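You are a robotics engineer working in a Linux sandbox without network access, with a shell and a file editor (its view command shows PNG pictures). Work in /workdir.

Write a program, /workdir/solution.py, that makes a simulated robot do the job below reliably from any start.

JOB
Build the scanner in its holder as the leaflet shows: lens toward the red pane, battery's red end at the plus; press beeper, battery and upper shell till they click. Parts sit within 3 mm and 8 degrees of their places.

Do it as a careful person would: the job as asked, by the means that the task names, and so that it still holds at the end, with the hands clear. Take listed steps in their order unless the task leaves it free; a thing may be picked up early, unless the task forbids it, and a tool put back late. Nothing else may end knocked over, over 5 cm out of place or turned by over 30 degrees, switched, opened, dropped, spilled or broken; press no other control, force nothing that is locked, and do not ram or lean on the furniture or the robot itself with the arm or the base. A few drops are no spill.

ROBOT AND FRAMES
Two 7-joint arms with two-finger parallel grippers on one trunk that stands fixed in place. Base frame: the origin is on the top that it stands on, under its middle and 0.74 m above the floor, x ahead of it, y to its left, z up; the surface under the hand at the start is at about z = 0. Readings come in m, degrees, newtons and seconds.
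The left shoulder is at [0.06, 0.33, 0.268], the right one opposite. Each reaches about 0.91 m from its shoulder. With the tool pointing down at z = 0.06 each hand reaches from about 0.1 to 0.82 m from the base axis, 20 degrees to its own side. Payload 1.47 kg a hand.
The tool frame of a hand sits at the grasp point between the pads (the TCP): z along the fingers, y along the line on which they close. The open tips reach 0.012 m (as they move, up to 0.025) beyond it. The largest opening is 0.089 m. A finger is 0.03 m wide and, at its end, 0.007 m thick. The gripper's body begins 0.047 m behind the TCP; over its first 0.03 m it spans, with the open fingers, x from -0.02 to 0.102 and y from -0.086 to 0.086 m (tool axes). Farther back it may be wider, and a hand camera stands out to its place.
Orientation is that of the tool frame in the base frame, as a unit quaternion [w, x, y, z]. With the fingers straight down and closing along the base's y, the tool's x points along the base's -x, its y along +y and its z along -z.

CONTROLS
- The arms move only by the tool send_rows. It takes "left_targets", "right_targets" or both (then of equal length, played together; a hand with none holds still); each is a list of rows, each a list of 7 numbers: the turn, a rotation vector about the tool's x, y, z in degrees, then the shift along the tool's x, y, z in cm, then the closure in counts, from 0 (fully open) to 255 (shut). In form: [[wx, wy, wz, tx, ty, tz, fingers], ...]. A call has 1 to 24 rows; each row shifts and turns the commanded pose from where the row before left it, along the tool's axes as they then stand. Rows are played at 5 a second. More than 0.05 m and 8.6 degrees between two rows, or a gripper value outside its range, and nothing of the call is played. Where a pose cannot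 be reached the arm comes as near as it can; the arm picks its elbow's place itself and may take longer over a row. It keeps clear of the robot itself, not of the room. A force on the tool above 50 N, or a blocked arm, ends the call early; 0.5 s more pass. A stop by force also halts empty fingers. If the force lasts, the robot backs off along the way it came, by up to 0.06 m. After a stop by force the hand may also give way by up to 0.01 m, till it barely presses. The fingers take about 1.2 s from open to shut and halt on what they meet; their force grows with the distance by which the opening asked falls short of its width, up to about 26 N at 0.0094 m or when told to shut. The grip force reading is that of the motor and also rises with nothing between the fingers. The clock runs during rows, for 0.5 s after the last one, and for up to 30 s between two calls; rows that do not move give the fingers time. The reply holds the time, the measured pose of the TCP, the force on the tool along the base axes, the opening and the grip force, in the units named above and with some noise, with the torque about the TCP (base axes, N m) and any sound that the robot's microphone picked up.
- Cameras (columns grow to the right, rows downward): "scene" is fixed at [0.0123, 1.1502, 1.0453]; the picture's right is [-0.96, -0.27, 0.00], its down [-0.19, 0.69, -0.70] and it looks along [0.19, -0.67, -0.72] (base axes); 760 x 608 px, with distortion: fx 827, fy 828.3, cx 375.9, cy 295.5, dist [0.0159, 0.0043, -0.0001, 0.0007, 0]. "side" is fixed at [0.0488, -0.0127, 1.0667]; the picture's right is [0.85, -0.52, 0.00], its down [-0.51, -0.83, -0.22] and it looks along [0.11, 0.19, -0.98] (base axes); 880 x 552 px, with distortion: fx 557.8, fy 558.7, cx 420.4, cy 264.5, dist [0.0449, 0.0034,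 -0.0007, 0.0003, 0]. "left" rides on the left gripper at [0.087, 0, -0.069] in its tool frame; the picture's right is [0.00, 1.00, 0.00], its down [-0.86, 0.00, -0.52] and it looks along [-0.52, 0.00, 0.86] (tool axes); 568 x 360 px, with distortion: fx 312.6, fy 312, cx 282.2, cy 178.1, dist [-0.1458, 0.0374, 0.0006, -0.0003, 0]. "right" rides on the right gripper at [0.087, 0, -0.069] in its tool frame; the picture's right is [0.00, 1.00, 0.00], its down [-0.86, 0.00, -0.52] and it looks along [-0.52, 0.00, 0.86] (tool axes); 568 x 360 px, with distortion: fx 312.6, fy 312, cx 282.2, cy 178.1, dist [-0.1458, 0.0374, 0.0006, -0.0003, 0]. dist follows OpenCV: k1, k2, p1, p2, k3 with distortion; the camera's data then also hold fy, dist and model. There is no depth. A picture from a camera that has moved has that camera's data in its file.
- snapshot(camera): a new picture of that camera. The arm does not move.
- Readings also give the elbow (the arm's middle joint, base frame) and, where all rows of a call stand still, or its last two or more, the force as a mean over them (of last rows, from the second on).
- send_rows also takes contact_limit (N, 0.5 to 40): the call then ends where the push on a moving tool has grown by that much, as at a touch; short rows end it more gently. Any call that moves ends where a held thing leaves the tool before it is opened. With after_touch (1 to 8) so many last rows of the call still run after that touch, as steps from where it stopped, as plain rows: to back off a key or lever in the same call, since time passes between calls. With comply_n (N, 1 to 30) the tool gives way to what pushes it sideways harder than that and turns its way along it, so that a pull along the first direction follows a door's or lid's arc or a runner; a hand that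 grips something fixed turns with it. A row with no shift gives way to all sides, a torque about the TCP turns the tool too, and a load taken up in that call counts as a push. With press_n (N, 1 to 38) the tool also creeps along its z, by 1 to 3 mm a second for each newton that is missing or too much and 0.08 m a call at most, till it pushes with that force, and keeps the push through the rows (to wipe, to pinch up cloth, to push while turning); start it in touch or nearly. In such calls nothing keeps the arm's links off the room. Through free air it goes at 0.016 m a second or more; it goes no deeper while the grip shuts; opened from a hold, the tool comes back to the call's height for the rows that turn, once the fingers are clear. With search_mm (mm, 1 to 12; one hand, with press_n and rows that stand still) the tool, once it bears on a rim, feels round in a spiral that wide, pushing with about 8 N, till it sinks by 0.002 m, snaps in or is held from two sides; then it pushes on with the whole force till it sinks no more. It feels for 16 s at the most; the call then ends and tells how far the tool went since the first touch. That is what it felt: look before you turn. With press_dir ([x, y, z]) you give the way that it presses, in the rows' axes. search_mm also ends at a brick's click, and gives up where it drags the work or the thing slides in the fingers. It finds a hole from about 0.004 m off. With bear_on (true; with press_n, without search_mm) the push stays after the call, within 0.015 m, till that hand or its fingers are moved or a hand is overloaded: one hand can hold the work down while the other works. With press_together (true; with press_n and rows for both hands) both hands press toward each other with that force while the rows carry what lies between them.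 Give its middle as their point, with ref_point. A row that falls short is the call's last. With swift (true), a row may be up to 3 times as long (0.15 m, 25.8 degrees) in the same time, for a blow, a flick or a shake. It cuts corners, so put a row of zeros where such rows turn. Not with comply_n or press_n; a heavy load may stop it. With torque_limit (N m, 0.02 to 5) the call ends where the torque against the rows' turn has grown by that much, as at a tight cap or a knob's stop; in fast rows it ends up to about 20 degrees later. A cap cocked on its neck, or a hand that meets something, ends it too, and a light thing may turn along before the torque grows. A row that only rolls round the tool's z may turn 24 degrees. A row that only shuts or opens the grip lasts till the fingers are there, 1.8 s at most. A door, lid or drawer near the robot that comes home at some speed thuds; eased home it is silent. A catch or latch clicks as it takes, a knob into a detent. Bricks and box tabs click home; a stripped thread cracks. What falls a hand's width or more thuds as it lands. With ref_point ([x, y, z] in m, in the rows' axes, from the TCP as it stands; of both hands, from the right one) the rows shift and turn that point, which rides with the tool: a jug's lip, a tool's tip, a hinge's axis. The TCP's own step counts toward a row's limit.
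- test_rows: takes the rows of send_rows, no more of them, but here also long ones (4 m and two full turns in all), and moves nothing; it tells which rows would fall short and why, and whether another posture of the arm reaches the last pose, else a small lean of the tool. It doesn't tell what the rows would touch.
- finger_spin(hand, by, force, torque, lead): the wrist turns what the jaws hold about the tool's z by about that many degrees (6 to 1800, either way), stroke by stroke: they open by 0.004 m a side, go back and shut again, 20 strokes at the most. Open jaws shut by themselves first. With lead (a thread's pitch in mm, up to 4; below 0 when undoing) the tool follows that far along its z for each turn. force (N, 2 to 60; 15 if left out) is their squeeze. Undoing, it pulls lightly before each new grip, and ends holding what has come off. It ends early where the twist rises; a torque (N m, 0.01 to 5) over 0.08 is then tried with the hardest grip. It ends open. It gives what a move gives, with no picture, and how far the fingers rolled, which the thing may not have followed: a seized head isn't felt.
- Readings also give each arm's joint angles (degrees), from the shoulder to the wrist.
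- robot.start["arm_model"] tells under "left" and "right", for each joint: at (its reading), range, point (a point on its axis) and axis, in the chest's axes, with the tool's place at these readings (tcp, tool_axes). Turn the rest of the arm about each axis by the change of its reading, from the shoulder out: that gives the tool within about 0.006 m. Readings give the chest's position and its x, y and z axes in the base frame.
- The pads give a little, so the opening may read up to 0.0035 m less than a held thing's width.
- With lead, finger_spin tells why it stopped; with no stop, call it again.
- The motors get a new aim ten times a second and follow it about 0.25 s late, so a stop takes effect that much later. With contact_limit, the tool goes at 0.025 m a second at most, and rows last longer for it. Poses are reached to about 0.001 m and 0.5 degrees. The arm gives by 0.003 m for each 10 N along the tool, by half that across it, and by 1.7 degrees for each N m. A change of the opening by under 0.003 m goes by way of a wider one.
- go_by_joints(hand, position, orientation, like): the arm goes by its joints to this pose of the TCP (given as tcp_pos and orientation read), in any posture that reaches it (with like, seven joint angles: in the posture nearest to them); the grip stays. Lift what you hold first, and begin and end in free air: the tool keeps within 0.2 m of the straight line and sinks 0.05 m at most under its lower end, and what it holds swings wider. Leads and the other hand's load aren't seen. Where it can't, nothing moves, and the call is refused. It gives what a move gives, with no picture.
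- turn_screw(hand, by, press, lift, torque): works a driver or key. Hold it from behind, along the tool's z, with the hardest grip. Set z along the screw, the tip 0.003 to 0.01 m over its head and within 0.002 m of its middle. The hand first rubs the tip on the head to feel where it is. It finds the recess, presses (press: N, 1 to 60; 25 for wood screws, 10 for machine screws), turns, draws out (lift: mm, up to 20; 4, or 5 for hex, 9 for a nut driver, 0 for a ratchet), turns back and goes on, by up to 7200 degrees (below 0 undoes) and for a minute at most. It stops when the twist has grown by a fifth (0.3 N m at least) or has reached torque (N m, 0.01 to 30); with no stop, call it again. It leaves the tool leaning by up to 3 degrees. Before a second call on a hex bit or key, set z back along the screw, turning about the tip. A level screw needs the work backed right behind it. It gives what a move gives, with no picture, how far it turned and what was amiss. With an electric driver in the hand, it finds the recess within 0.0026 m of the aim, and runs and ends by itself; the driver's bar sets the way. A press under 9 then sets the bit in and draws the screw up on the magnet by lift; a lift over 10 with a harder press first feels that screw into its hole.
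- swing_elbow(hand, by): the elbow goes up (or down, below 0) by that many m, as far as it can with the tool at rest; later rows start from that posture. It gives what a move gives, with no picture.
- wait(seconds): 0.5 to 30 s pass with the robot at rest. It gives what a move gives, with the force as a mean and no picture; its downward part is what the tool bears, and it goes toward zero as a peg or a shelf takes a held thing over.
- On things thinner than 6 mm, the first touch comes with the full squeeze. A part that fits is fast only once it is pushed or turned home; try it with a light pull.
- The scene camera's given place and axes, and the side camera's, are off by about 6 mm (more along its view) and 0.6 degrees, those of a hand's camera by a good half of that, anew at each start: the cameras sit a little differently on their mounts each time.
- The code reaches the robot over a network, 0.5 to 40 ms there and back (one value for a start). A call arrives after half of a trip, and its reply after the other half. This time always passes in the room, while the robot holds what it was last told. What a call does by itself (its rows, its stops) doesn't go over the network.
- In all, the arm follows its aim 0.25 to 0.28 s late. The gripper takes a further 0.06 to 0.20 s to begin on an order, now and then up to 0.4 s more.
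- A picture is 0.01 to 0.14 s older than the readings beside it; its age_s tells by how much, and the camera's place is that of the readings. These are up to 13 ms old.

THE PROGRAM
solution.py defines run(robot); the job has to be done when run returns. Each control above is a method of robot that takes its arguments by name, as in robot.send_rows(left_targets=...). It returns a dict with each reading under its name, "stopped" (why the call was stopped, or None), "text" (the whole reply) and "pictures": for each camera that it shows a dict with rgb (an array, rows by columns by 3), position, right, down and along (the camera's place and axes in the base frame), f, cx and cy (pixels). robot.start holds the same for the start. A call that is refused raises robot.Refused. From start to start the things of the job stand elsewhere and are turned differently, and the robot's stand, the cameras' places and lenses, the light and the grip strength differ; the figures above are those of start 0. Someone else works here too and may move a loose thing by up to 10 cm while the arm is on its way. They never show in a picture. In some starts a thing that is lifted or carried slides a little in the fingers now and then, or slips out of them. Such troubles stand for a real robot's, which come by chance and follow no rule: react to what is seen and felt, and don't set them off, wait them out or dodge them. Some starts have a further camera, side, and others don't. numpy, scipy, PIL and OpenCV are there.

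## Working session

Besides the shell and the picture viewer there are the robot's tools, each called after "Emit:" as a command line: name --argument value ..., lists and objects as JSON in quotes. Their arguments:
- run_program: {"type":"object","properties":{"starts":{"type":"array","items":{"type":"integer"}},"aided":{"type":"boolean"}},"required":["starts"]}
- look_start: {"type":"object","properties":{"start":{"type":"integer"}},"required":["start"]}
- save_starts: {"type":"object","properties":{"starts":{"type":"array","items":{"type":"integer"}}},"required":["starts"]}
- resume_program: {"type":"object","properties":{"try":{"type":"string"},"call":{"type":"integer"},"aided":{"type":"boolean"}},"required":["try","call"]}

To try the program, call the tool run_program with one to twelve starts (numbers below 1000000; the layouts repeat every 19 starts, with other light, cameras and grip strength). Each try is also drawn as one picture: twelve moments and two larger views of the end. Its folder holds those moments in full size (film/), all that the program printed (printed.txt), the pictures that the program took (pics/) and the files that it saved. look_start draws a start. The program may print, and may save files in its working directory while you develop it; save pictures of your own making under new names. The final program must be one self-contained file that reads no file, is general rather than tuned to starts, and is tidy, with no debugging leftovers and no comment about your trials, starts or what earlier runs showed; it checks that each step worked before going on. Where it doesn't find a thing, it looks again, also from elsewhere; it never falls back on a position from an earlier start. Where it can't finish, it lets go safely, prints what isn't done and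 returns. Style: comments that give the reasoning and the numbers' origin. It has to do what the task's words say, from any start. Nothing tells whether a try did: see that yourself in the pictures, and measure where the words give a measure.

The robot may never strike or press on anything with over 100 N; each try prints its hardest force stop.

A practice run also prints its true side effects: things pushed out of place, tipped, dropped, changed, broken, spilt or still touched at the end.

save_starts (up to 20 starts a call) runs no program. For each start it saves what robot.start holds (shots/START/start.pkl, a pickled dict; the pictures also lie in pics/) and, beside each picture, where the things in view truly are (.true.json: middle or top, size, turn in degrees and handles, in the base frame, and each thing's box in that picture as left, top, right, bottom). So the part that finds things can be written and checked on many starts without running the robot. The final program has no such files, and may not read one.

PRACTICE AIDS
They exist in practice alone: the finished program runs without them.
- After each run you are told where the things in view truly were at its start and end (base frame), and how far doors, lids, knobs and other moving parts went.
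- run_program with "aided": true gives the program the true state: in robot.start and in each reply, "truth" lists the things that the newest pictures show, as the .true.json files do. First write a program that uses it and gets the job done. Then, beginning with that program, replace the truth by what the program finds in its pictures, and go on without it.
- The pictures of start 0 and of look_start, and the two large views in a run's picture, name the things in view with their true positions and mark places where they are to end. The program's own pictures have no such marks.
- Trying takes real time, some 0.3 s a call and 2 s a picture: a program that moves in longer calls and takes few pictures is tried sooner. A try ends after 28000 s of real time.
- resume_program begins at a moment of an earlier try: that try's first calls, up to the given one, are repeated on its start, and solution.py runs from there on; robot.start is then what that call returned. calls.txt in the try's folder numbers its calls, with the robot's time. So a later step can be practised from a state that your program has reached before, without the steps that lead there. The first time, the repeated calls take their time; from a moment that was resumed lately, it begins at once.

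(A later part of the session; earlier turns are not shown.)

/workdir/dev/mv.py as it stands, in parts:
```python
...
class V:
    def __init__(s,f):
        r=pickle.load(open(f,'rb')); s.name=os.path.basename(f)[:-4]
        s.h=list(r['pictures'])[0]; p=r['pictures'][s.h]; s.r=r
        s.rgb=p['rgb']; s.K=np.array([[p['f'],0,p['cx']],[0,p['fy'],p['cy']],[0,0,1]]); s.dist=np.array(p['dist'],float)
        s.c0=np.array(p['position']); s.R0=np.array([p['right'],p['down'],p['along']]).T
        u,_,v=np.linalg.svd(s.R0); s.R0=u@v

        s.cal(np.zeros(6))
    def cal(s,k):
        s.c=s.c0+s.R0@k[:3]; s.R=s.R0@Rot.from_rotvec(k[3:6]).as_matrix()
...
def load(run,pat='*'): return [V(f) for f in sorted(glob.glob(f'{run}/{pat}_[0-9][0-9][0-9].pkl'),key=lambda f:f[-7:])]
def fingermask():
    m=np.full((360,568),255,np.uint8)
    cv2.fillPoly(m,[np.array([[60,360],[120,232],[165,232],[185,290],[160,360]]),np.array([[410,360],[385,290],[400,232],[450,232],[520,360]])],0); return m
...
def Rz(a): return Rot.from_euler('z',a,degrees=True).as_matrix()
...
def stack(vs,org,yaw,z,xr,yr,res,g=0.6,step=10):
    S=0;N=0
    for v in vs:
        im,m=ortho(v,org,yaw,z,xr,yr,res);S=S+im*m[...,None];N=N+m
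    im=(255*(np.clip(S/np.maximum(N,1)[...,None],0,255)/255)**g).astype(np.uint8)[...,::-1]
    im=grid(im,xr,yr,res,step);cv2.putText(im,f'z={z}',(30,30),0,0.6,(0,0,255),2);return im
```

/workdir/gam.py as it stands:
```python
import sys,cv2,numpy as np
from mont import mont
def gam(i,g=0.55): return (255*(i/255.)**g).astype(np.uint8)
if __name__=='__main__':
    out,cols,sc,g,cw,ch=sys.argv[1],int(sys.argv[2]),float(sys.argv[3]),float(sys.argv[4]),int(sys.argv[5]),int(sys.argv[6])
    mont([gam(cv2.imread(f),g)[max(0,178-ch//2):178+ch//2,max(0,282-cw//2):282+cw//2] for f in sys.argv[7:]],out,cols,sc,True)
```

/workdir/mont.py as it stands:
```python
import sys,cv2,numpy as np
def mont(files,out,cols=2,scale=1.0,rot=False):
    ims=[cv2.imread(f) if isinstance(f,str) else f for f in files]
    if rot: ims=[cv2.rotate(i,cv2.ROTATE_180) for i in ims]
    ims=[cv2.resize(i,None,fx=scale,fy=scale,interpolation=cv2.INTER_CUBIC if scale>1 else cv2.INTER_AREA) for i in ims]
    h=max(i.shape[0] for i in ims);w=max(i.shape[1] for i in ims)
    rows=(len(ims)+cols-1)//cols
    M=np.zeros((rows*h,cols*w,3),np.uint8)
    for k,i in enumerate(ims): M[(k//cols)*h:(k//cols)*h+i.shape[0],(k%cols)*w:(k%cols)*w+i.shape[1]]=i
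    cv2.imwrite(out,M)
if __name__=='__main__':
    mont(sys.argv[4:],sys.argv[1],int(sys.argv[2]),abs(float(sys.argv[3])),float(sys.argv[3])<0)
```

View /tmp/a.png

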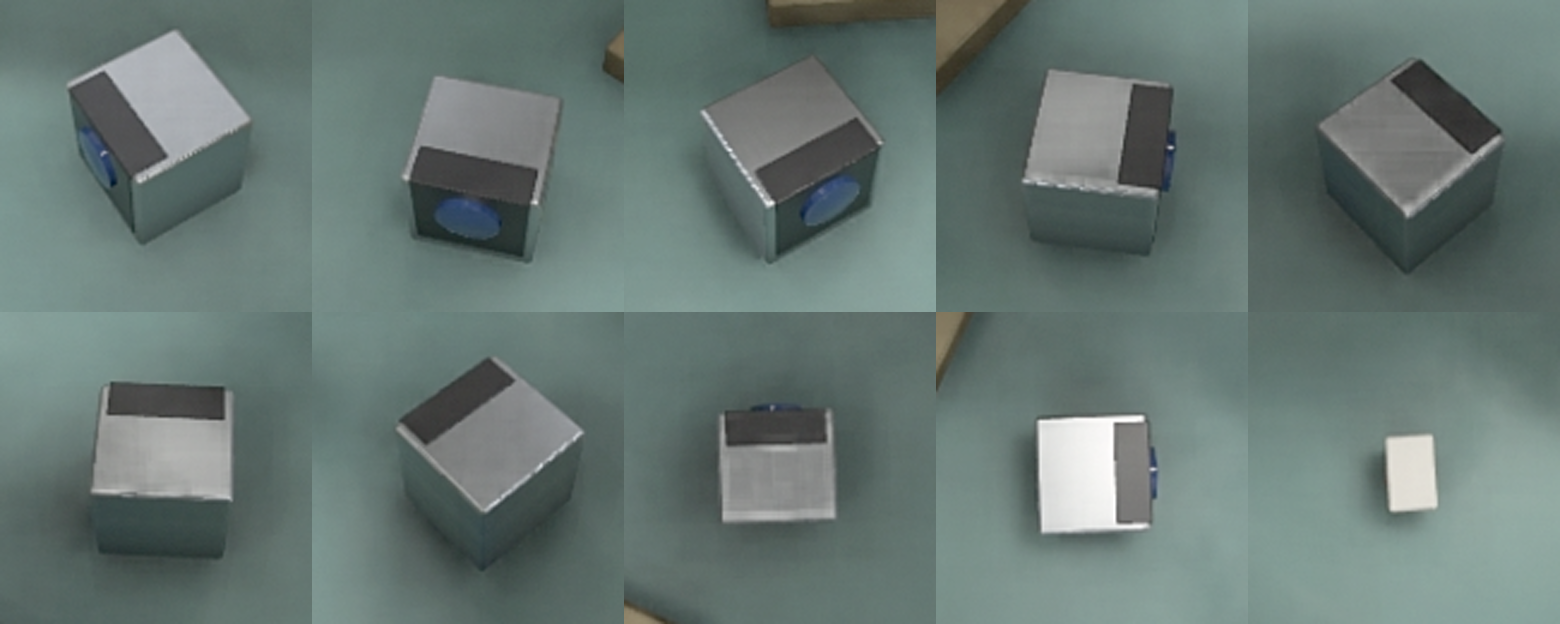

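```bash
cd /workdir/dev; cat > kin0.py <<'E'
def unit(v):
    v = np.asarray(v, float)
    return v / np.maximum(np.linalg.norm(v, axis=-1, keepdims=True), 1e-12)


def spin(axis, angle):
    """Rotation matrices about an axis (angle in degrees; both may be stacks)."""
    vec = np.asarray(axis, float) * np.radians(angle)[..., None]
    return Rotation.from_rotvec(vec.reshape(-1, 3)).as_matrix().reshape(vec.shape[:-1] + (3, 3))


def apply(R, v):
    return np.einsum("...ij,...j->...i", R, v)


def dot(a, b):
    return (a * b).sum(-1)


def wrap(angle, period=360.0):
    return (angle + period / 2) % period - period / 2


def angle_about(axis, a, b):
    """The turn about an axis, in degrees, that takes a to b."""
    return np.degrees(np.arctan2(dot(axis, np.cross(a, b)), dot(a, b) - dot(a, axis) * dot(b, axis)))


class Kinematics:
    """Forward and inverse kinematics of one arm, from the robot's own arm model."""

    def __init__(self, model, chest, chest_axes):
        frame = np.array(chest_axes, float).T
        self.at = np.array(model["at"], float)
        self.low, self.high = np.array(model["range"], float).T
        self.points = np.array(model["point"], float) @ frame.T + chest
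        self.axes = unit(np.array(model["axis"], float) @ frame.T)
        self.tcp = frame @ np.array(model["tcp"], float) + chest
        self.tool = Rotation.from_matrix(frame @ np.array(model["tool_axes"], float).T).as_matrix()
        self.shoulder = self.points[0]

    def links(self, q):
        """The motion (R, t) of each link away from the model's posture, for a stack of postures."""
        turns = spin(self.axes, np.asarray(q, float) - self.at)
        R, t, out = np.eye(3), np.zeros(3), []
        for j in range(7):
            turn = turns[..., j, :, :]
            t = t + apply(R, self.points[j] - apply(turn, self.points[j]))
            R = R @ turn
            out.append((R, t))
        return out

    def forward(self, q):
        R, t = self.links(q)[6]
        return apply(R, self.tcp) + t, R @ self.tool

    def inverse(self, p, R, step=5.0):
        """Postures within the joint ranges that reach a pose, one family member per step of joint 7.

        With joint 7 given, the wrist's middle is known. Its distance from the shoulder gives the
        elbow's angle, and the elbow's swing follows from axes 5 and 6 being square to each other.
        """
        a, S, E, W0 = self.axes, self.shoulder, self.points[3], self.points[4]
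        q7 = np.arange(self.low[6], self.high[6] + 1e-6, step)
        back = spin(a[6], self.at[6] - q7)
        G = R @ self.tool.T @ back
        W = p + apply(R @ self.tool.T, apply(back, W0 - self.points[6]) + self.points[6] - self.tcp)
        upper, fore = S - E, W0 - E
        lu, lf = np.linalg.norm(upper), np.linalg.norm(fore)
        cosine = (lu ** 2 + lf ** 2 - dot(W - S, W - S)) / (2 * lu * lf)
        now = angle_about(a[3], upper, fore)
        d4 = np.sign(now) * np.degrees(np.arccos(np.clip(cosine, -1, 1))) - now
        R4 = spin(a[3], d4)
        u, v = unit(apply(R4, fore) - upper), unit(W - S)
        n = unit(np.cross(u, v))
        R0 = spin(n, angle_about(n, u, v))
        f, a6 = apply(R0 @ R4, a[4]), apply(G, a[5])
        C = dot(f, v) * dot(a6, v)
        A, B = dot(f, a6) - C, dot(np.cross(v, f), a6)
        ratio = -C / np.maximum(np.hypot(A, B), 1e-9)
        valid = (abs(cosine) < 1) & (abs(ratio) < 1)
        found = []
        for swing in (1, -1):
            R3 = spin(v, np.degrees(np.arctan2(B, A) + swing * np.arccos(np.clip(ratio, -1, 1)))) @ R0
            rest = np.swapaxes(R3 @ R4, 1, 2) @ G
            d5 = angle_about(a[4], a[5], apply(rest, a[5]))
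            d6 = angle_about(a[5], a[4], apply(spin(a[4], -d5) @ rest, a[4]))
            a3 = apply(R3, a[2])
            for sign in (1, -1):
                d2 = sign * np.degrees(np.arccos(np.clip(dot(a[0], a3), -1, 1))) - self.at[1]
                R2 = spin(a[1], d2)
                d1 = angle_about(a[0], apply(R2, a[2]), a3)
                d3 = angle_about(a[2], a[1], apply(np.swapaxes(spin(a[0], d1) @ R2, 1, 2) @ R3, a[1]))
                q = self.at + np.stack([d1, d2, d3, d4, d5, d6, q7 - self.at[6]], 1)
                middle = (self.low + self.high) / 2
                q = middle + wrap(q - middle)
                found.append(q[valid & np.all((q >= self.low) & (q <= self.high), 1)])
        return np.vstack(found)
E
cat > hdr.py <<'E'
import numpy as np
import cv2
from scipy.spatial.transform import Rotation
E
cat hdr.py kin0.py > kin.py; python3 -c "
from kin import *
import pickle,time
np.set_printoptions(suppress=True,precision=1,linewidth=150)
for s in (0,5):
  d=pickle.load(open(f'../shots/{s}/start.pkl','rb'))
  for h in ('left','right'):
    K=Kinematics(d['arm_model'][h],np.array(d['chest position']),d['chest axes'])
    D=np.diag([-1.,1,-1])
    t=time.time();Q=K.inverse(np.array([0.3,0.1,0.05]),D);t=time.time()-t
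    p,R=K.forward(Q);print(len(Q),t,abs(p-[0.3,0.1,0.05]).max(),abs(R-D).max())
print(K.forward([48.7, 2.1, -7.1, 150.0, 1.0, 27.9, -142.8])[0]*1000,K.forward([174.3, -22.6, -173.9, 124.8, -176.5, -32.6, 86.0])[0]*1000)
for r in (0.1,0.15):
  Q=K.inverse(np.array([0.06+r,-0.33,0.03]),spin([0,0,1],np.array(180.))@D,15);print(r);print(Q[abs(Q[:,2])<90])
"
```

```text
94 0.001852273941040039 4.830328340360568e-05 1.797732142390594e-05
73 0.001613616943359375 5.9472975015836815e-05 5.804556524581653e-05
96 0.0015423297882080078 6.467235950349814e-05 4.6927815852438816e-05
73 0.0014519691467285156 0.00010224497201435923 7.203431516544612e-05
[335.3 -85.5  45.8] [ 395.6 -308.3   26.3]
0.1
[[  25.   -16.3  -16.8  173.3  167.9  -22.8 -160. ]
 [  41.3  -18.8  -27.1  174.3  158.8  -24.  -145. ]
 [  55.3  -22.8  -35.4  175.9  149.5  -26.2 -130. ]
 [  67.7  -28.5  -42.6  178.   139.7  -30.  -115. ]
 [  79.2  -37.2  -50.2  180.6  129.1  -36.8 -100. ]
 [ -71.6  -30.9   45.   178.8 -136.4  -31.8  110. ]
 [ -59.7  -24.4   37.9  176.5 -146.3  -27.2  125. ]
 [ -46.3  -19.9   30.   174.8 -155.8  -24.6  140. ]
 [ -30.7  -16.9   20.4  173.6 -165.   -23.1  155. ]
 [ -12.8  -15.3    8.6  172.9 -174.   -22.3  170. ]]
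0.15
[[  49.3   -8.   -42.7  163.8  165.8  -22.8 -160. ]
 [  66.3  -12.1  -54.9  165.   155.1  -24.1 -145. ]
 [  76.4  -17.6  -60.6  166.8  144.   -26.6 -130. ]
 [  84.1  -25.   -64.5  169.2  132.4  -31.1 -115. ]
 [  91.4  -37.1  -69.4  172.1  119.5  -40.4 -100. ]
 [  99.8  -66.1  -79.5  175.5  102.4  -67.   -85. ]
 [ -94.1  -43.2   71.8  173.2 -114.7  -45.7   95. ]
 [ -86.6  -28.2   65.9  170.1 -128.3  -33.4  110. ]
 [ -79.2  -19.7   62.   167.5 -140.3  -27.8  125. ]
 [ -70.2  -13.8   57.2  165.5 -151.5  -24.8  140. ]
 [ -56.3   -9.2   48.   164.1 -162.3  -23.1  155. ]
 [ -29.3   -6.1   25.9  163.3 -173.   -22.3  170. ]]
```

```bash
cd /workdir; python3 -c "
import cv2
from mont import mont
from gam import gam
a=cv2.imread('shots/16/pics/000_scene.png')[0:300,360:760]
b=cv2.imread('shots/2/pics/000_scene.png')[20:320,360:760]
c=cv2.imread('shots/1/pics/000_scene.png')[0:300,330:730]
d=cv2.imread('shots/16/pics/000_scene.png')[260:560,150:550]
mont([gam(i,0.7) for i in (a,b,c,d)],'/tmp/a.png',4,1.1)"
```

```text
(no output)
```

View /tmp/a.png

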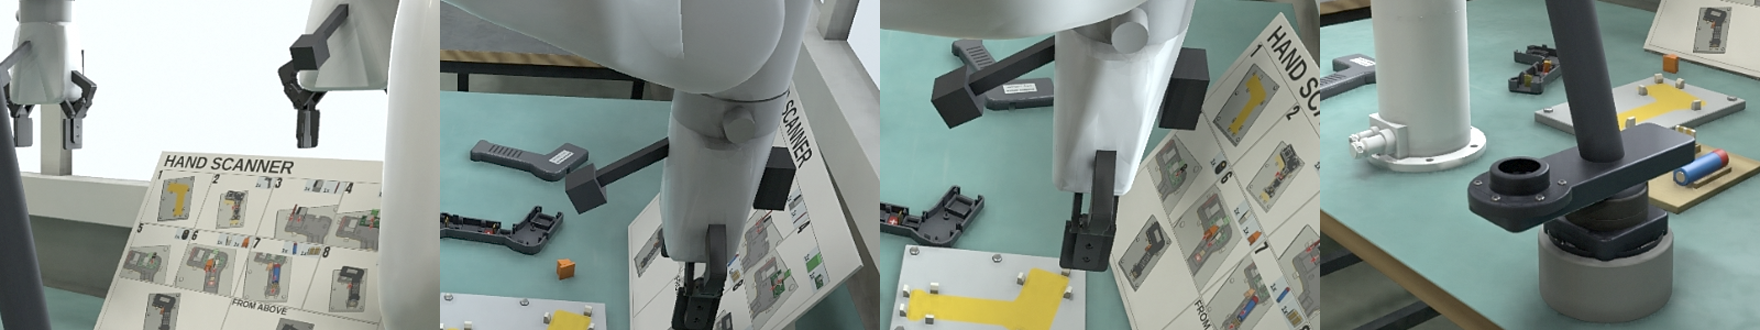

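```bash
cd /workdir/dev; python3 -c "
from mv import *
vs=load('../runs/003_start1','lower*')
k=np.load('k003L.npy')
for v in vs:v.cal(k)
cv2.imwrite('/tmp/a.png',np.hstack([stack(vs,[0.195,0.182],-99,z,(-58,58),(-94,94),0.2,0.45) for z in (3,9,14)]))
"
```

```text
(no output)
```

View /tmp/a.png

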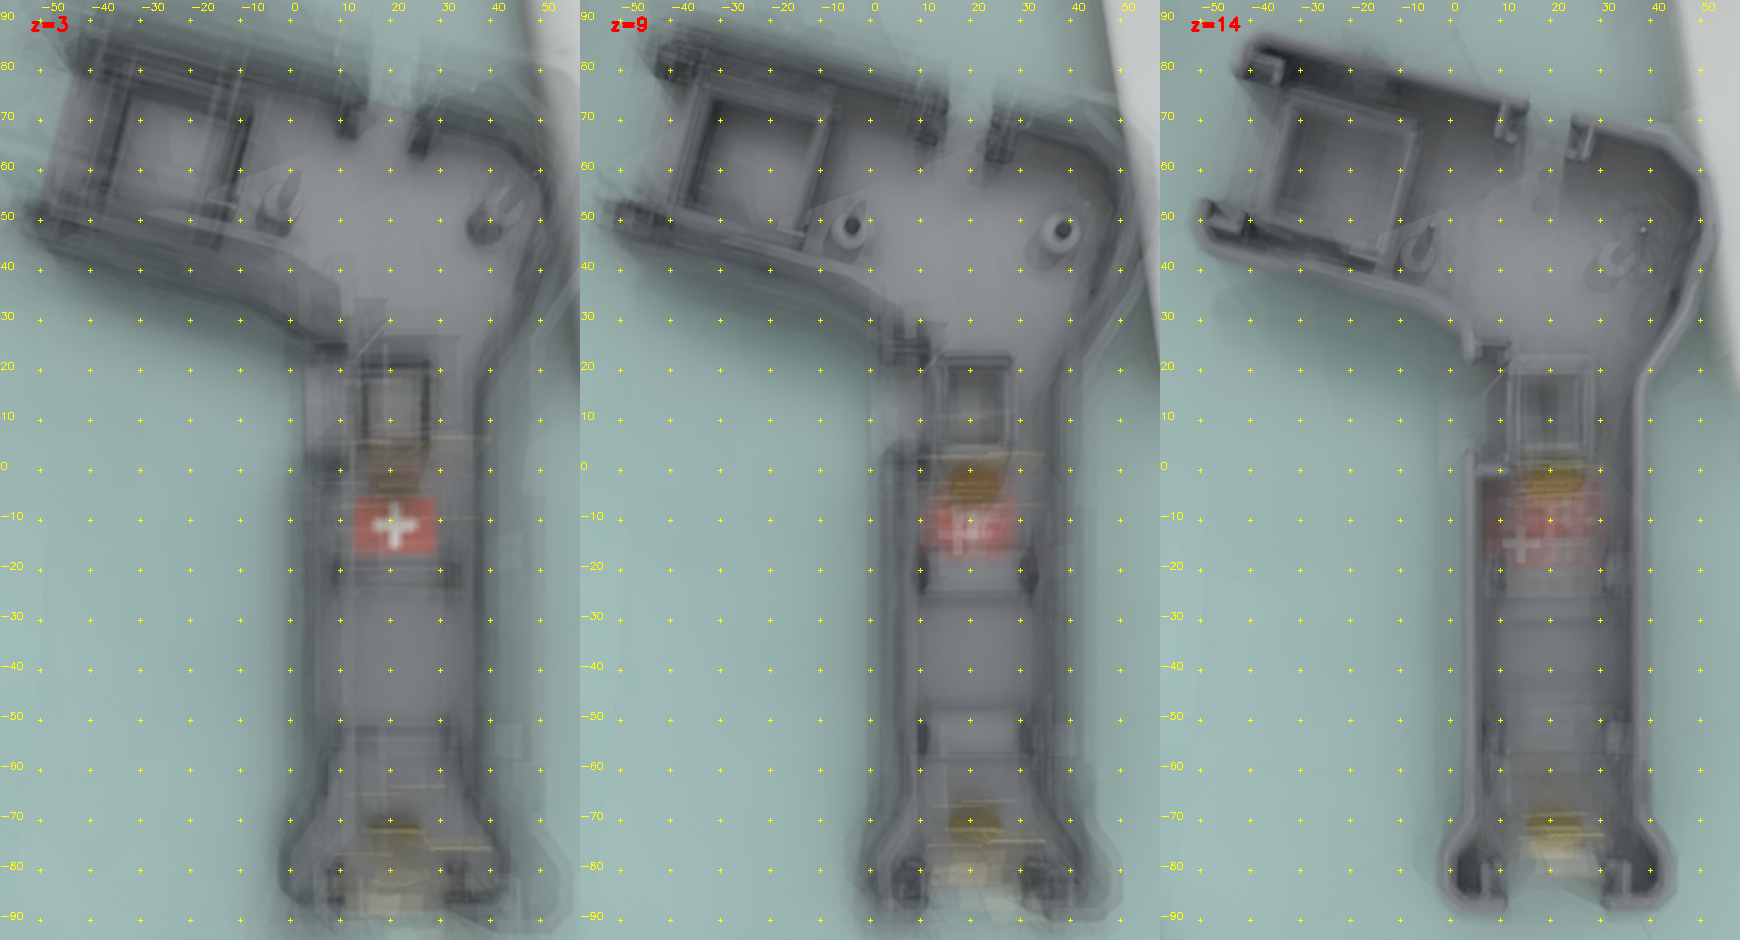

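```bash
cd /workdir/dev; cat > vis0.py <<'E'
MM = 1e-3
UP = np.array([0.0, 0.0, 1.0])


def turn_z(angle):
    return spin(UP, np.asarray(angle, float))


class Pose:
    """A rigid placement: rotation R and translation t."""

    def __init__(self, R=np.eye(3), t=(0, 0, 0)):
        self.R, self.t = np.array(R, float), np.array(t, float)

    @staticmethod
    def flat(x, y, z=0.0, yaw=0.0):
        return Pose(turn_z(yaw), (x, y, z))

    def __mul__(self, other):
        return Pose(self.R @ other.R, self.R @ other.t + self.t)

    def __call__(self, points):
        return np.asarray(points, float) @ self.R.T + self.t

    def inv(self):
        return Pose(self.R.T, -self.R.T @ self.t)

    def shifted(self, by):
        return Pose(self.R, self.t + by)

    @property
    def yaw(self):
        return float(np.degrees(np.arctan2(self.R[1, 0] - self.R[0, 1], self.R[0, 0] + self.R[1, 1])))

    @property
    def tilt(self):
        return float(np.degrees(np.arccos(np.clip(self.R[2, 2], -1, 1))))

    def gap(self, other):
        """Distance (m) and angle (degrees) to another pose."""
        return (float(np.linalg.norm(self.t - other.t)),
                float(np.degrees(Rotation.from_matrix(self.R.T @ other.R).magnitude())))


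def at(x, y, z=0.0, yaw=0.0):
    """A placement given in mm and degrees."""
    return Pose.flat(x * MM, y * MM, z * MM, yaw)


def rect(x0, x1, y0, y1):
    return np.array([(x0, y0), (x1, y0), (x1, y1), (x0, y1)], float)


def circle(x, y, radius, sides=24, start=0.0):
    a = np.radians(start + np.arange(sides) * 360.0 / sides)
    return np.c_[x + radius * np.cos(a), y + radius * np.sin(a)]


def inside(points, polygon):
    """Which of the 2D points lie inside the polygon."""
    a, b = polygon, np.roll(polygon, -1, 0)
    x, y = points[:, None, 0], points[:, None, 1]
    slope = (b[:, 0] - a[:, 0]) / np.where(a[:, 1] == b[:, 1], 1, b[:, 1] - a[:, 1])
    return (((a[:, 1] > y) != (b[:, 1] > y)) & (x < a[:, 0] + (y - a[:, 1]) * slope)).sum(1) % 2 == 1


class Prism:
    """An outline (mm) drawn out from z0 to z1; with z0 == z1 it is a flat mark.

    edges says which edges show in pictures: t(op), b(ottom), u(pright).
    """

    def __init__(self, outline, z0, z1, colour=None, edges="tbu", place=Pose(), side=None):
        v = np.array(outline, float) * MM
        if np.sum(v[:, 0] * np.roll(v[:, 1], -1) - v[:, 1] * np.roll(v[:, 0], -1)) < 0:
            v = v[::-1]
        self.v, self.z0, self.z1, self.place, self.edges = v, z0 * MM, z1 * MM, place, edges
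        self.colour, self.side = colour, side or colour
        self.e = np.roll(v, -1, 0) - v

    def edge_list(self):
        """(from, to, one face's normal, the other's, whether it shows only as a silhouette)."""
        n = unit(np.c_[self.e[:, 1], -self.e[:, 0], np.zeros(len(self.v))])
        flat = self.z0 == self.z1
        for i, (a, e) in enumerate(zip(self.v, self.e)):
            if "t" in self.edges:
                yield np.r_[a, self.z1], np.r_[a + e, self.z1], UP, UP if flat else n[i], False
            if "b" in self.edges and not flat:
                yield np.r_[a, self.z0], np.r_[a + e, self.z0], -UP, n[i], False
            if "u" in self.edges and not flat:
                yield np.r_[a, self.z0], np.r_[a, self.z1], n[i - 1], n[i], n[i - 1] @ n[i] > 0.6

    def hides(self, points, eye):
        """Which of the points (thing's frame) this prism hides from the eye."""
        back = self.place.inv()
        p, d = back(points), back(eye) - back(points)
        w = self.v[None] - p[:, None, :2]
        det = d[:, None, 0] * self.e[:, 1] - d[:, None, 1] * self.e[:, 0]
        det = np.where(det == 0, 1e-15, det)
        t = (w[..., 0] * self.e[:, 1] - w[..., 1] * self.e[:, 0]) / det
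        s = (w[..., 0] * d[:, None, 1] - w[..., 1] * d[:, None, 0]) / det
        z = p[:, None, 2] + t * d[:, None, 2]
        hit = ((t > 0) & (t < 1) & (s >= 0) & (s <= 1) & (z >= self.z0) & (z <= self.z1)).any(1)
        for level in (self.z0, self.z1):
            t = (level - p[:, 2]) / np.where(d[:, 2] == 0, 1e-15, d[:, 2])
            hit |= (t > 0) & (t < 1) & inside(p[:, :2] + t[:, None] * d[:, :2], self.v)
        return hit


class Shape:
    """A thing made of prisms, with points sampled along its edges."""

    def __init__(self, prisms, spacing=1.2):
        self.prisms = prisms
        self.solids = [p for p in prisms if p.z1 > p.z0]
        rows = []
        for k, prism in enumerate(prisms):
            R = prism.place.R
            for j, (a, b, n1, n2, smooth) in enumerate(prism.edge_list()):
                length = np.linalg.norm(b - a)
                count = max(1, round(length / (spacing * MM)))
                for s in (np.arange(count) + 0.5) / count:
                    rows.append(np.r_[prism.place(a + s * (b - a)), R @ (b - a) / length, R @ n1, R @ n2,
                                      smooth, k, j])
        rows = np.array(rows).reshape(-1, 15)
        self.points, self.along, self.n1, self.n2 = (rows[:, i:i + 3] for i in (0, 3, 6, 9))
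        self.smooth, self.ids = rows[:, 12] > 0, rows[:, 13:].astype(int)

    def hides(self, points, eye):
        hit = np.zeros(len(points), bool)
        for solid in self.solids:
            hit[~hit] = solid.hides(points[~hit], eye)
        return hit

    def visible(self, pose, view, others=()):
        """Indices of the edge points that the view shows, with others (shape, pose) in the way."""
        eye = pose.inv()(view.pose.t)
        f1, f2 = dot(eye - self.points, self.n1) > 0, dot(eye - self.points, self.n2) > 0
        keep = np.flatnonzero(np.where(self.smooth, f1 != f2, f1 | f2))
        keep = keep[view.shows(pose(self.points[keep]))]
        lifted = self.points[keep] + 0.05 * MM * (self.n1[keep] + self.n2[keep])
        hidden = self.hides(lifted, eye)
        for shape, place in others:
            back = place.inv()
            hidden |= shape.hides(back(pose(lifted)), back(view.pose.t))
        return keep[~hidden]


class Mount:
    """The correction of a hand camera's given place and axes, in the camera's own frame."""

    def __init__(self):
        self.fix = Pose()


class View:
    """One picture, with its camera's geometry."""

    def __init__(self, picture, mount):
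        self.rgb, self.mount = np.asarray(picture["rgb"]), mount
        axes = np.array([picture["right"], picture["down"], picture["along"]], float).T
        self.given = Pose(Rotation.from_matrix(axes).as_matrix(), picture["position"])
        self.focal = np.array([picture["f"], picture.get("fy", picture["f"])], float)
        self.centre = np.array([picture["cx"], picture["cy"]], float)
        self.dist = np.array(picture.get("dist", np.zeros(5)), float)
        self.free = np.ones(self.rgb.shape[:2], bool)
        self.image = cv2.GaussianBlur(self.rgb.astype(np.float32), (0, 0), 0.6)

    @property
    def pose(self):
        return self.given * self.mount.fix

    def project(self, points):
        q = self.pose.inv()(points)
        depth = np.maximum(q[..., 2], 1e-3)
        x, y = np.clip(q[..., 0] / depth, -2, 2), np.clip(q[..., 1] / depth, -2, 2)
        k1, k2, p1, p2, k3 = self.dist
        r = x * x + y * y
        g = 1 + r * (k1 + r * (k2 + r * k3))
        return self.centre + self.focal * np.stack([x * g + 2 * p1 * x * y + p2 * (r + 2 * x * x),
                                                    y * g + p1 * (r + 2 * y * y) + 2 * p2 * x * y], -1)

    def rays(self, pixels):
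        matrix = np.array([[self.focal[0], 0, self.centre[0]], [0, self.focal[1], self.centre[1]], [0, 0, 1]])
        xy = cv2.undistortPointsIter(np.array(pixels, float).reshape(-1, 1, 2), matrix, self.dist, None, None,
                                     (cv2.TERM_CRITERIA_COUNT, 20, 0))[:, 0]
        return np.c_[xy, np.ones(len(xy))] @ self.pose.R.T

    def on_level(self, pixels, z):
        d, eye = self.rays(pixels), self.pose.t
        return eye + d * ((z - eye[2]) / np.minimum(d[:, 2], -1e-6))[:, None]

    def shows(self, points, border=4):
        u, v = np.moveaxis(np.round(self.project(points)).astype(int), -1, 0)
        h, w = self.free.shape
        ok = (u >= border) & (u < w - border) & (v >= border) & (v < h - border)
        return ok & self.free[np.clip(v, 0, h - 1), np.clip(u, 0, w - 1)]

    def edge_lines(self, points, along):
        """Where edge points fall in the picture, and the unit normals of their edges there."""
        uv = self.project(points)
        tangent = unit(self.project(points + 0.2 * MM * along) - uv)
        return uv, np.c_[-tangent[:, 1], tangent[:, 0]]

    def find_edges(self, uv, normal, reach):
        """Along each normal, the offset (px) of the best colour step within reach, and its contrast."""
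        steps = np.arange(-np.ceil(reach) - 1.5, np.ceil(reach) + 1.6, 0.5)
        profile = 0
        for side in (-1, 0, 1):
            where = (uv + side * normal[:, ::-1] * (1, -1))[:, None] + steps[:, None] * normal[:, None]
            profile = profile + cv2.remap(self.image, where.astype(np.float32), None, cv2.INTER_CUBIC,
                                          borderMode=cv2.BORDER_REPLICATE) / 3
        slope = np.linalg.norm(profile[:, 2:] - profile[:, :-2], axis=2)
        left, mid, right = slope[:, :-2], slope[:, 1:-1], slope[:, 2:]
        offsets = steps[2:-2]
        merit = np.where((mid >= left) & (mid > right), mid * np.exp(-(offsets / reach) ** 2), 0)
        rows, best = np.arange(len(uv)), merit.argmax(1)
        a, b, c = left[rows, best], mid[rows, best], right[rows, best]
        offset = offsets[best] + 0.25 * np.clip((a - c) / np.minimum(a - 2 * b + c, -1e-6), -1, 1)
        # Steps count against the local brightness, since the black shells have faint edges.
        contrast = b / (profile[rows, best + 2].mean(1) + 25) * (merit[rows, best] > 0)
        return offset, contrast


FLAT = (20, 20, 1e-3, 1e-3, 1e-3, 20)
FULL_CONTRAST = 0.12


def refine(shape, pose, views, loose=FLAT, reaches=(4, 2.5, 1.5, 1.5), others=(), calibrate=False):
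    """Fit a shape's edges to the views; returns the pose and the share of its edges that fit.

    loose: how far the pose may be off (mm along, degrees about the base's axes). With calibrate
    the camera's mount is fitted too.
    """
    start, mount = pose, views[0].mount
    prior = np.r_[np.array(loose[:3]) * MM, np.radians(loose[3:])]
    prior = np.r_[prior, np.r_[5 * MM, 5 * MM, 8 * MM, np.radians([0.6] * 3)] if calibrate else [1e-9] * 6]
    share = 0.0
    for reach in reaches:
        found = []
        for view in views:
            keep = shape.visible(pose, view, others)
            if len(keep):
                uv, normal = view.edge_lines(pose(shape.points[keep]), shape.along[keep] @ pose.R.T)
                offset, contrast = view.find_edges(uv, normal, reach)
                found.append((view, shape.points[keep], uv + offset[:, None] * normal, normal,
                              np.clip(contrast / FULL_CONTRAST, 0, 1)))
        if not found:
            return pose, 0.0
        for _ in range(3):
            J, miss, weight = [], [], []
            for view, local, target, normal, strength in found:
                P, cam = pose(local), view.pose
                uv = view.project(P)
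                g = np.stack([dot(view.project(P + 1e-5 * e) - uv, normal) / 1e-5 for e in np.eye(3)], 1)
                J.append(np.c_[g, np.cross(P - pose.t, g), -g @ cam.R, -np.cross(P - cam.t, g) @ cam.R])
                miss.append(dot(target - uv, normal))
                weight.append(strength ** 2)
            J, miss, weight = np.vstack(J), np.concatenate(miss), np.concatenate(weight)
            share = float(np.mean(np.sqrt(weight) * np.exp(-(miss / 1.2) ** 2)))
            weight = weight / (1 + (miss / (0.35 * reach)) ** 2)
            off = np.r_[pose.t - start.t, Rotation.from_matrix(pose.R @ start.R.T).as_rotvec(),
                        mount.fix.t, Rotation.from_matrix(mount.fix.R).as_rotvec()]
            off[6:] *= calibrate
            A = J * prior
            step = prior * np.linalg.solve(A.T @ (A * weight[:, None]) + np.eye(12),
                                           A.T @ (weight * miss) - off / prior)
            pose = Pose(Rotation.from_rotvec(step[3:6]).as_matrix() @ pose.R, pose.t + step[:3])
            if calibrate:
                mount.fix = mount.fix * Pose(Rotation.from_rotvec(step[9:]).as_matrix(), step[6:9])
    return pose, share
E
cat hdr.py kin0.py vis0.py > core.py
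cat > meas.py <<'E'
from core import *
import pickle,glob,os,mv
np.set_printoptions(suppress=True,precision=2,linewidth=170)
def loadv(run,pat,mounts):
    out=[]
    for f in sorted(glob.glob(f'../runs/{run}/{pat}_[0-9][0-9][0-9].pkl'),key=lambda f:f[-7:]):
        r=pickle.load(open(f,'rb'));h=list(r['pictures'])[0]
        if h not in mounts: continue
        v=View(r['pictures'][h],mounts[h]);v.free=mv.fingermask()>0;v.name=os.path.basename(f);out.append(v)
    return out
def showm(m): return f"mount {m.fix.t*1000} {Rotation.from_matrix(m.fix.R).as_rotvec(degrees=True)}"
def showp(p): return f"{p.t*1000} yaw {p.yaw:.2f} tilt {p.tilt:.2f}"
def edges(shape,pose,views,reach=2.5,only=None,minlen=3,kinds='tbu'):
    """per-edge offsets: outward (mm) and up"""
    D={}
    for view in views:
        keep=shape.visible(pose,view)
        if not len(keep): continue
        P=pose(shape.points[keep]);uv,n=view.edge_lines(P,shape.along[keep]@pose.R.T)
        o,c=view.find_edges(uv,n,reach)
        g=np.stack([dot(view.project(P+1e-5*e)-uv,n)/1e-2 for e in pose.R.T],1)
        for i,k in enumerate(keep): D.setdefault(tuple(shape.ids[k]),[]).append(np.r_[g[i],o[i],min(c[i]/0.12,1)**2,k])
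    for (k,j),L in sorted(D.items()):
        if only is not None and k not in only: continue
        L=np.array(L);pr=shape.prisms[k];a,b,n1,n2,sm=list(pr.edge_list())[j]
        if np.linalg.norm(b-a)<minlen*MM or L[:,4].sum()<8: continue
        t=unit(b-a);kind='u' if abs(t[2])>.9 else 't' if n1[2]>0 else 'b'
        if kind not in kinds: continue
        B=np.array([[1,0,0],[0,1,0.]]) if kind=='u' else np.array([[t[1],-t[0],0],[0,0,1]])
        A=L[:,:3]@pr.place.R@B.T;x=np.zeros(2)
        for it in range(20):
            w=L[:,4]/(1+((L[:,3]-A@x)/0.5)**2);H=A.T@(A*w[:,None])+np.eye(2)*2;x=np.linalg.solve(H,A.T@(w*L[:,3]))
        sd=np.sqrt(np.diag(np.linalg.inv(H)))*2
        print(f"p{k} {kind} ({a[0]*1e3:.1f},{a[1]*1e3:.1f})>({b[0]*1e3:.1f},{b[1]*1e3:.1f}) z{b[2]*1e3:.1f}: {x[0]:+.2f} {x[1]:+.2f} sd {sd[0]:.2f} {sd[1]:.2f} r {np.median(abs(L[:,3]-A@x)):.2f}")
def draw(items,view,scale=2,g=0.6,crop=None,others=()):
    im=cv2.resize((255*(view.rgb[...,::-1]/255.)**g).astype(np.uint8),None,fx=scale,fy=scale,interpolation=cv2.INTER_CUBIC)
    U=[]
    for shape,pose in items:
        keep=shape.visible(pose,view,others);uv=(view.project(pose(shape.points[keep]))+.5)*scale-.5;U.append(uv)
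        for u in uv: cv2.circle(im,(int(u[0]*16),int(u[1]*16)),12,(255,0,255),-1,cv2.LINE_AA,4)
    if crop:
        U=np.vstack(U);c=(U.min(0)+U.max(0))/2 if len(U) else np.array([284,180])*scale
        im=cv2.getRectSubPix(im,(int(crop[0]*scale),int(crop[1]*scale)),(int(c[0])+.5,int(c[1])+.5))
    return im
def tile(ims,out,cols):
    import sys;sys.path.append('..');from mont import mont;mont(ims,out,cols)
E
python3 -c "
from mv import *
vs=load('../runs/003_start1','lower*')
k=np.load('k003L.npy')
for v in vs:v.cal(k)
for v in vs: print(v.name,np.round(np.degrees(np.arccos(-v.R[2,2]))),np.round((v.c-[.195,.182,0])@Rz(-99)*1000),end=' | ')
top=[v for v in vs if 'top' in v.name]
cv2.imwrite('/tmp/a.png',np.hstack([stack(top,[0.195,0.182],-99,14.5,(-56,56),(-8,92),0.115,0.45,5),stack(top,[0.195,0.182],-99,14.5,(-6,48),(-92,8),0.115,0.45,5)]))
"
```

```text
lower_000 31.0 [-57.  39. 108.] | lower_001 31.0 [-56.  86. 109.] | lower_002 31.0 [-21. 118. 109.] | lower_003 32.0 [ 32. 114. 108.] | lower_004 31.0 [ 61.  71. 109.] | lower_005 31.0 [ 52.  25. 109.] | lower_006 31.0 [ 11.  -2. 109.] | lowertop_007 3.0 [  9.  54. 151.] | lowertop_008 3.0 [ 20.  63. 151.] | lower_009 31.0 [ 10. -62. 108.] | lower_010 31.0 [ 54. -45. 109.] | lower_011 31.0 [ 72.  -1. 109.] | lower_012 31.0 [ 51.  48. 109.] | lower_013 31.0 [  1.  60. 109.] | lower_014 31.0 [-40.  36. 108.] | lower_015 31.0 [-51. -10. 108.] | lowertop_016 3.0 [  2.   5. 152.] | lowertop_017 3.0 [  7.  18. 151.] | lower_018 31.0 [-50. -51. 110.] | lower_019 31.0 [-51. -49. 110.] | lower_020 31.0 [-51. -49. 110.] | lower_021 31.0 [-51. -49. 110.] | lower_022 31.0 [ 48.  22. 110.] | lower_023 31.0 [  44. -107.  109.] | lower_024 31.0 [  -3. -116.  109.] | lowertop_025 4.0 [ 14. -65. 151.] | lowertop_026 4.0 [ 29. -64. 151.]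 | 
```

View /tmp/a.png

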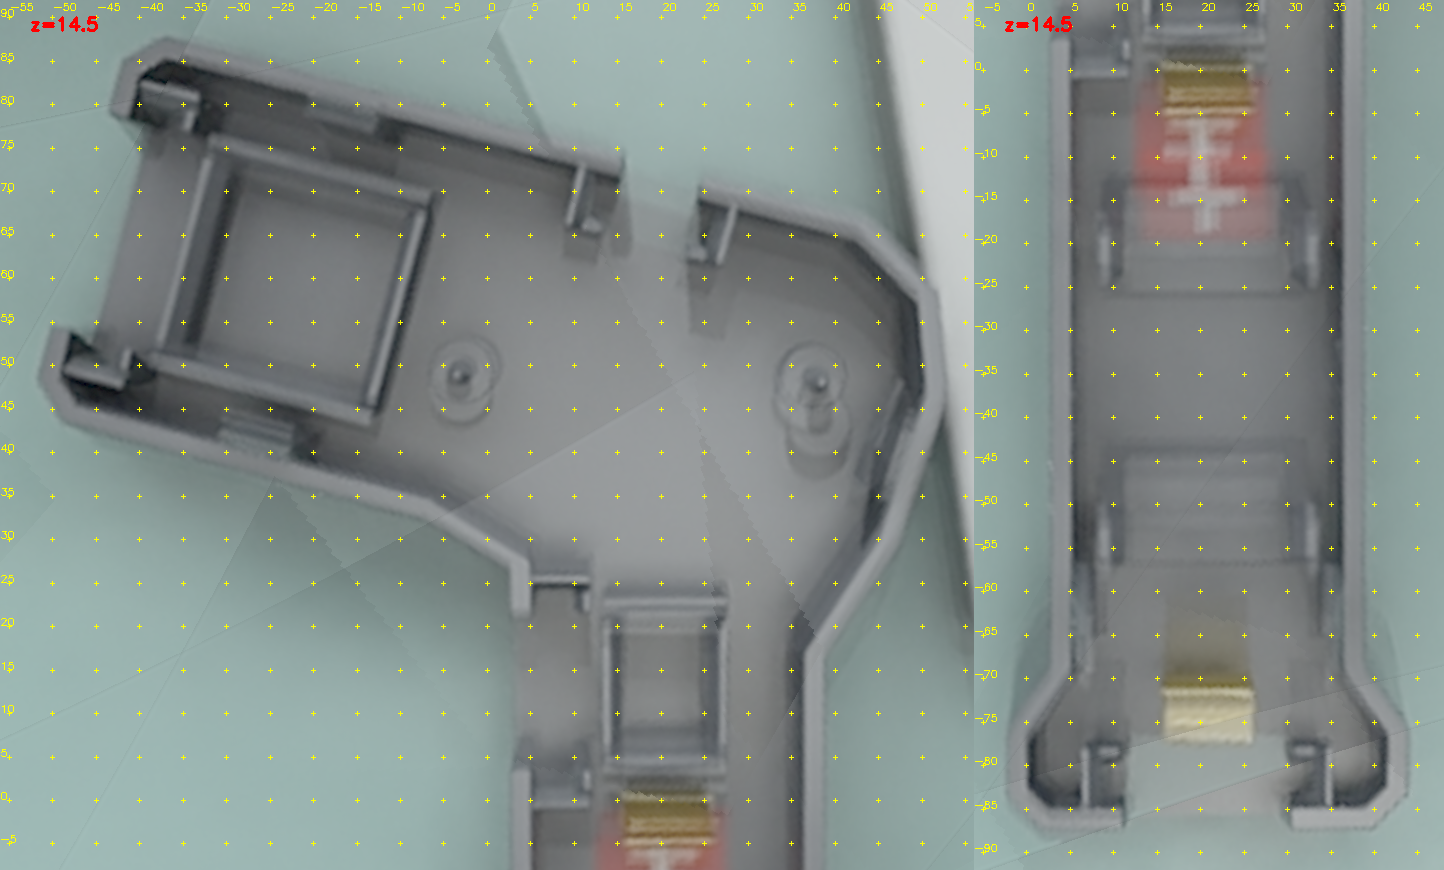

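```bash
cd /workdir/dev; cat >> meas.py <<'E'
def offset_poly(v,d):
    v=np.array(v,float);e=np.roll(v,-1,0)-v;n=unit(np.c_[e[:,1],-e[:,0]]);d=np.broadcast_to(d,len(v));out=[]
    for i in range(len(v)):
        A=np.array([n[i-1],n[i]])
        out.append(v[i]+(np.linalg.solve(A,[d[i-1],d[i]]) if abs(np.linalg.det(A))>0.1 else n[i]*(d[i-1]+d[i])/2))
    return np.array(out)
def joint(groups,cal=True,reaches=(4,3,2,1.5,1.5),sig=1.5,verbose=True,loose=FLAT):
    """groups: list of [prisms,pose,views]; fits sides, z, pose, mount"""
    mount=groups[0][2][0].mount
    for reach in reaches:
        rows=[];n=6;offs=[]
        for prisms,pose,views in groups:
            base=[];o=n;n+=6
            for p in prisms: base.append(n);n+=len(p.v)+2
            offs.append((o,base))
        for (prisms,pose,views),(o,base) in zip(groups,offs):
            sh=Shape(prisms)
            ELs=[list(p.edge_list()) for p in prisms]
            for view in views:
                keep=sh.visible(pose,view)
                if not len(keep): continue
                P=pose(sh.points[keep]);uv,nn=view.edge_lines(P,sh.along[keep]@pose.R.T);of,c=view.find_edges(uv,nn,reach);cam=view.pose
                g=np.stack([dot(view.project(P+1e-5*e)-uv,nn)/1e-5 for e in np.eye(3)],1)
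                J=np.zeros((len(keep),n+2));J[:,:6]=np.c_[-g@cam.R,-np.cross(P-cam.t,g)@cam.R];J[:,o:o+6]=np.c_[g,np.cross(P-pose.t,g)]
                for i,kk in enumerate(keep):
                    k,j=sh.ids[kk];p=prisms[k];m=len(p.v);side=j//(len(ELs[k])//m);a,b,n1,n2,_=ELs[k][j];gl=g[i]@pose.R@p.place.R
                    t=unit(b-a)
                    if abs(t[2])>.9:
                        A=np.array([n1[:2],n2[:2]])
                        w=gl[:2]@np.linalg.inv(A) if abs(np.linalg.det(A))>.3 else np.full(2,gl@n1/2)
                        J[i,base[k]+(side-1)%m]=w[0];J[i,base[k]+side]=w[1]
                    else:
                        J[i,base[k]+side]=gl@[t[1],-t[0],0];J[i,base[k]+m+(n1[2]>0)]=gl[2]
                J[:,-2]=of;J[:,-1]=np.clip(c/.12,0,1)**2;rows.append(J)
        R=np.vstack(rows);pr=np.full(n,sig*MM*0.3);pr[:6]=np.r_[[5e-3]*3,[1e-2]*3] if cal else 1e-9
        for (prisms,_,_),(o,base) in zip(groups,offs):
            pr[o:o+6]=np.r_[np.array(loose[:3])*MM,np.radians(loose[3:])]
            for p,b in zip(prisms,base): pr[b+len(p.v):b+len(p.v)+2]=2e-3
        A=R[:,:-2]*pr;x=np.zeros(n)
        for it in range(5):
            w=R[:,-1]/(1+((R[:,-2]-A@x)/(.3*reach))**2);x=np.linalg.solve(A.T@(A*w[:,None])+np.eye(n),A.T@(w*R[:,-2]))
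        med=np.median(abs(R[:,-2]-A@x)[R[:,-1]>.5]);x*=pr
        mount.fix=mount.fix*Pose(Rotation.from_rotvec(x[3:6]).as_matrix(),x[:3])
        for G,(o,base) in zip(groups,offs):
            G[1]=Pose(Rotation.from_rotvec(x[o+3:o+6]).as_matrix()@G[1].R,G[1].t+x[o:o+3]);new=[]
            for p,b in zip(G[0],base):
                m=len(p.v);z1=p.z1+x[b+m+1];z0=z1 if p.z0==p.z1 else p.z0+x[b+m]
                new.append(Prism(offset_poly(p.v,x[b:b+m])/MM,z0/MM,z1/MM,p.colour,p.edges,p.place,p.side))
            G[0]=new
    print('median',round(med,3),showm(mount))
    for prisms,pose,views in groups:
        print(showp(pose))
        for k,p in enumerate(prisms):
            if not verbose or not p.edges: continue
            v=p.v/MM
            if len(v) in (6,24) and np.ptp(np.linalg.norm(v-v.mean(0),axis=1))<1: s=f'round {v.mean(0)} r {np.linalg.norm(v-v.mean(0),axis=1).mean():.2f}'
            elif len(v)==4: s=f'x {v[[0,3],0].mean():.2f} {v[[1,2],0].mean():.2f} y {v[[0,1],1].mean():.2f} {v[[2,3],1].mean():.2f}'
            else: s=', '.join(f'({a:.1f}, {b:.1f})' for a,b in v)
            print(f' p{k} z {p.z0/MM:.2f} {p.z1/MM:.2f} {s}')
E
cat > m1.py <<'E'
from meas import *
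m=Mount();k=np.load('k003L.npy');m.fix=Pose(Rotation.from_rotvec(k[3:]).as_matrix(),k[:3])
OUT=[(-36.8,87.6),(-42,84.6),(-51.6,48.5),(-48.6,43.5),(-6.3,32.8),(2.8,26.7),(2.7,-69),(-2.1,-76.5),(-2.1,-84),(1,-87.2),(40.9,-87.2),(43.9,-84),(43.9,-76.5),(38.8,-69),(38.8,16.7),(48,31),(52.6,47.7),(51.5,59.2),(43.5,67.3)]
hv=loadv('003_start1','holder',{'left':m})
hp=Pose.flat(0.3043,0.0505,0,-90)
posts=[(-47,85,-14),(-13.5,87,-14),(-28,34.5,-14),(54,37.5,-14),(-2.5,-61,0),(44,-61,0),(6.5,-91,0),(34.7,-91,0)]
H=[Prism(rect(-71.5,71.5,-101.5,107),0,10),Prism(OUT,10,10)]
H+=[Prism(circle(x,y,5.5,6,30),10,13,edges='t') for x,y in [(-61.5,-91.3),(59,-91.3),(59,96),(-61.5,5)]]
for (x,y,a),b in zip(posts,[90,0,0,90,90,90,0,0]): H.append(Prism(rect(-4.5,4.5,-2.5,2.5),10,20,place=at(x,y,0,a+b),edges='tu'))
G=[[H,hp,hv]]
joint(G,reaches=(6,4,3,2,1.5,1.5))
pickle.dump((G[0][:2],m.fix),open('h1.pk','wb'))
sh=Shape(G[0][0]);tile([draw([(sh,G[0][1])],hv[i],1.6,0.8) for i in (2,8,10,12)],'/tmp/a.png',2)
E
python3 m1.py
```

```text
median 0.204 mount [-0.29 -2.51  8.55] [-0.16 -0.01 -0.25]
[304.46  49.92   0.  ] yaw -89.91 tilt 0.00
 p0 z 7.64 10.04 x -71.40 71.69 y -102.22 106.78
 p1 z 11.12 11.12 (-38.0, 88.1), (-42.1, 85.8), (-51.8, 49.1), (-48.7, 43.9), (-7.6, 33.5), (2.2, 26.9), (2.1, -67.4), (-2.9, -75.1), (-2.9, -82.7), (1.2, -86.9), (39.2, -86.9), (43.2, -82.6), (43.2, -75.0), (38.2, -67.8), (38.2, 17.1), (47.6, 31.6), (52.2, 48.2), (51.1, 58.9), (42.3, 67.8)
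 p2 z 10.00 14.45 round [-59.97 -90.82] r 5.77
 p3 z 10.00 14.75 round [ 60.06 -90.52] r 5.48
 p4 z 10.00 14.59 round [60.15 95.12] r 5.47
 p5 z 10.00 14.21 round [-60.12   5.18] r 5.67
 p6 z 10.00 21.76 x -5.32 3.49 y -1.10 2.89
 p7 z 10.00 21.68 x -4.65 4.30 y -3.94 2.92
 p8 z 10.00 21.77 x -4.28 4.65 y -3.50 2.92
 p9 z 10.00 21.63 x -4.94 3.86 y -2.61 4.01
 p10 z 10.00 21.74 x -4.06 4.72 y -1.22 2.81
 p11 z 10.00 21.71 x -4.08 4.74 y -1.60 2.51
 p12 z 10.00 21.93 x -4.83 4.08 y -3.07 2.21
 p13 z 10.00 21.91 x -5.06 3.83 y -3.08 1.45
```

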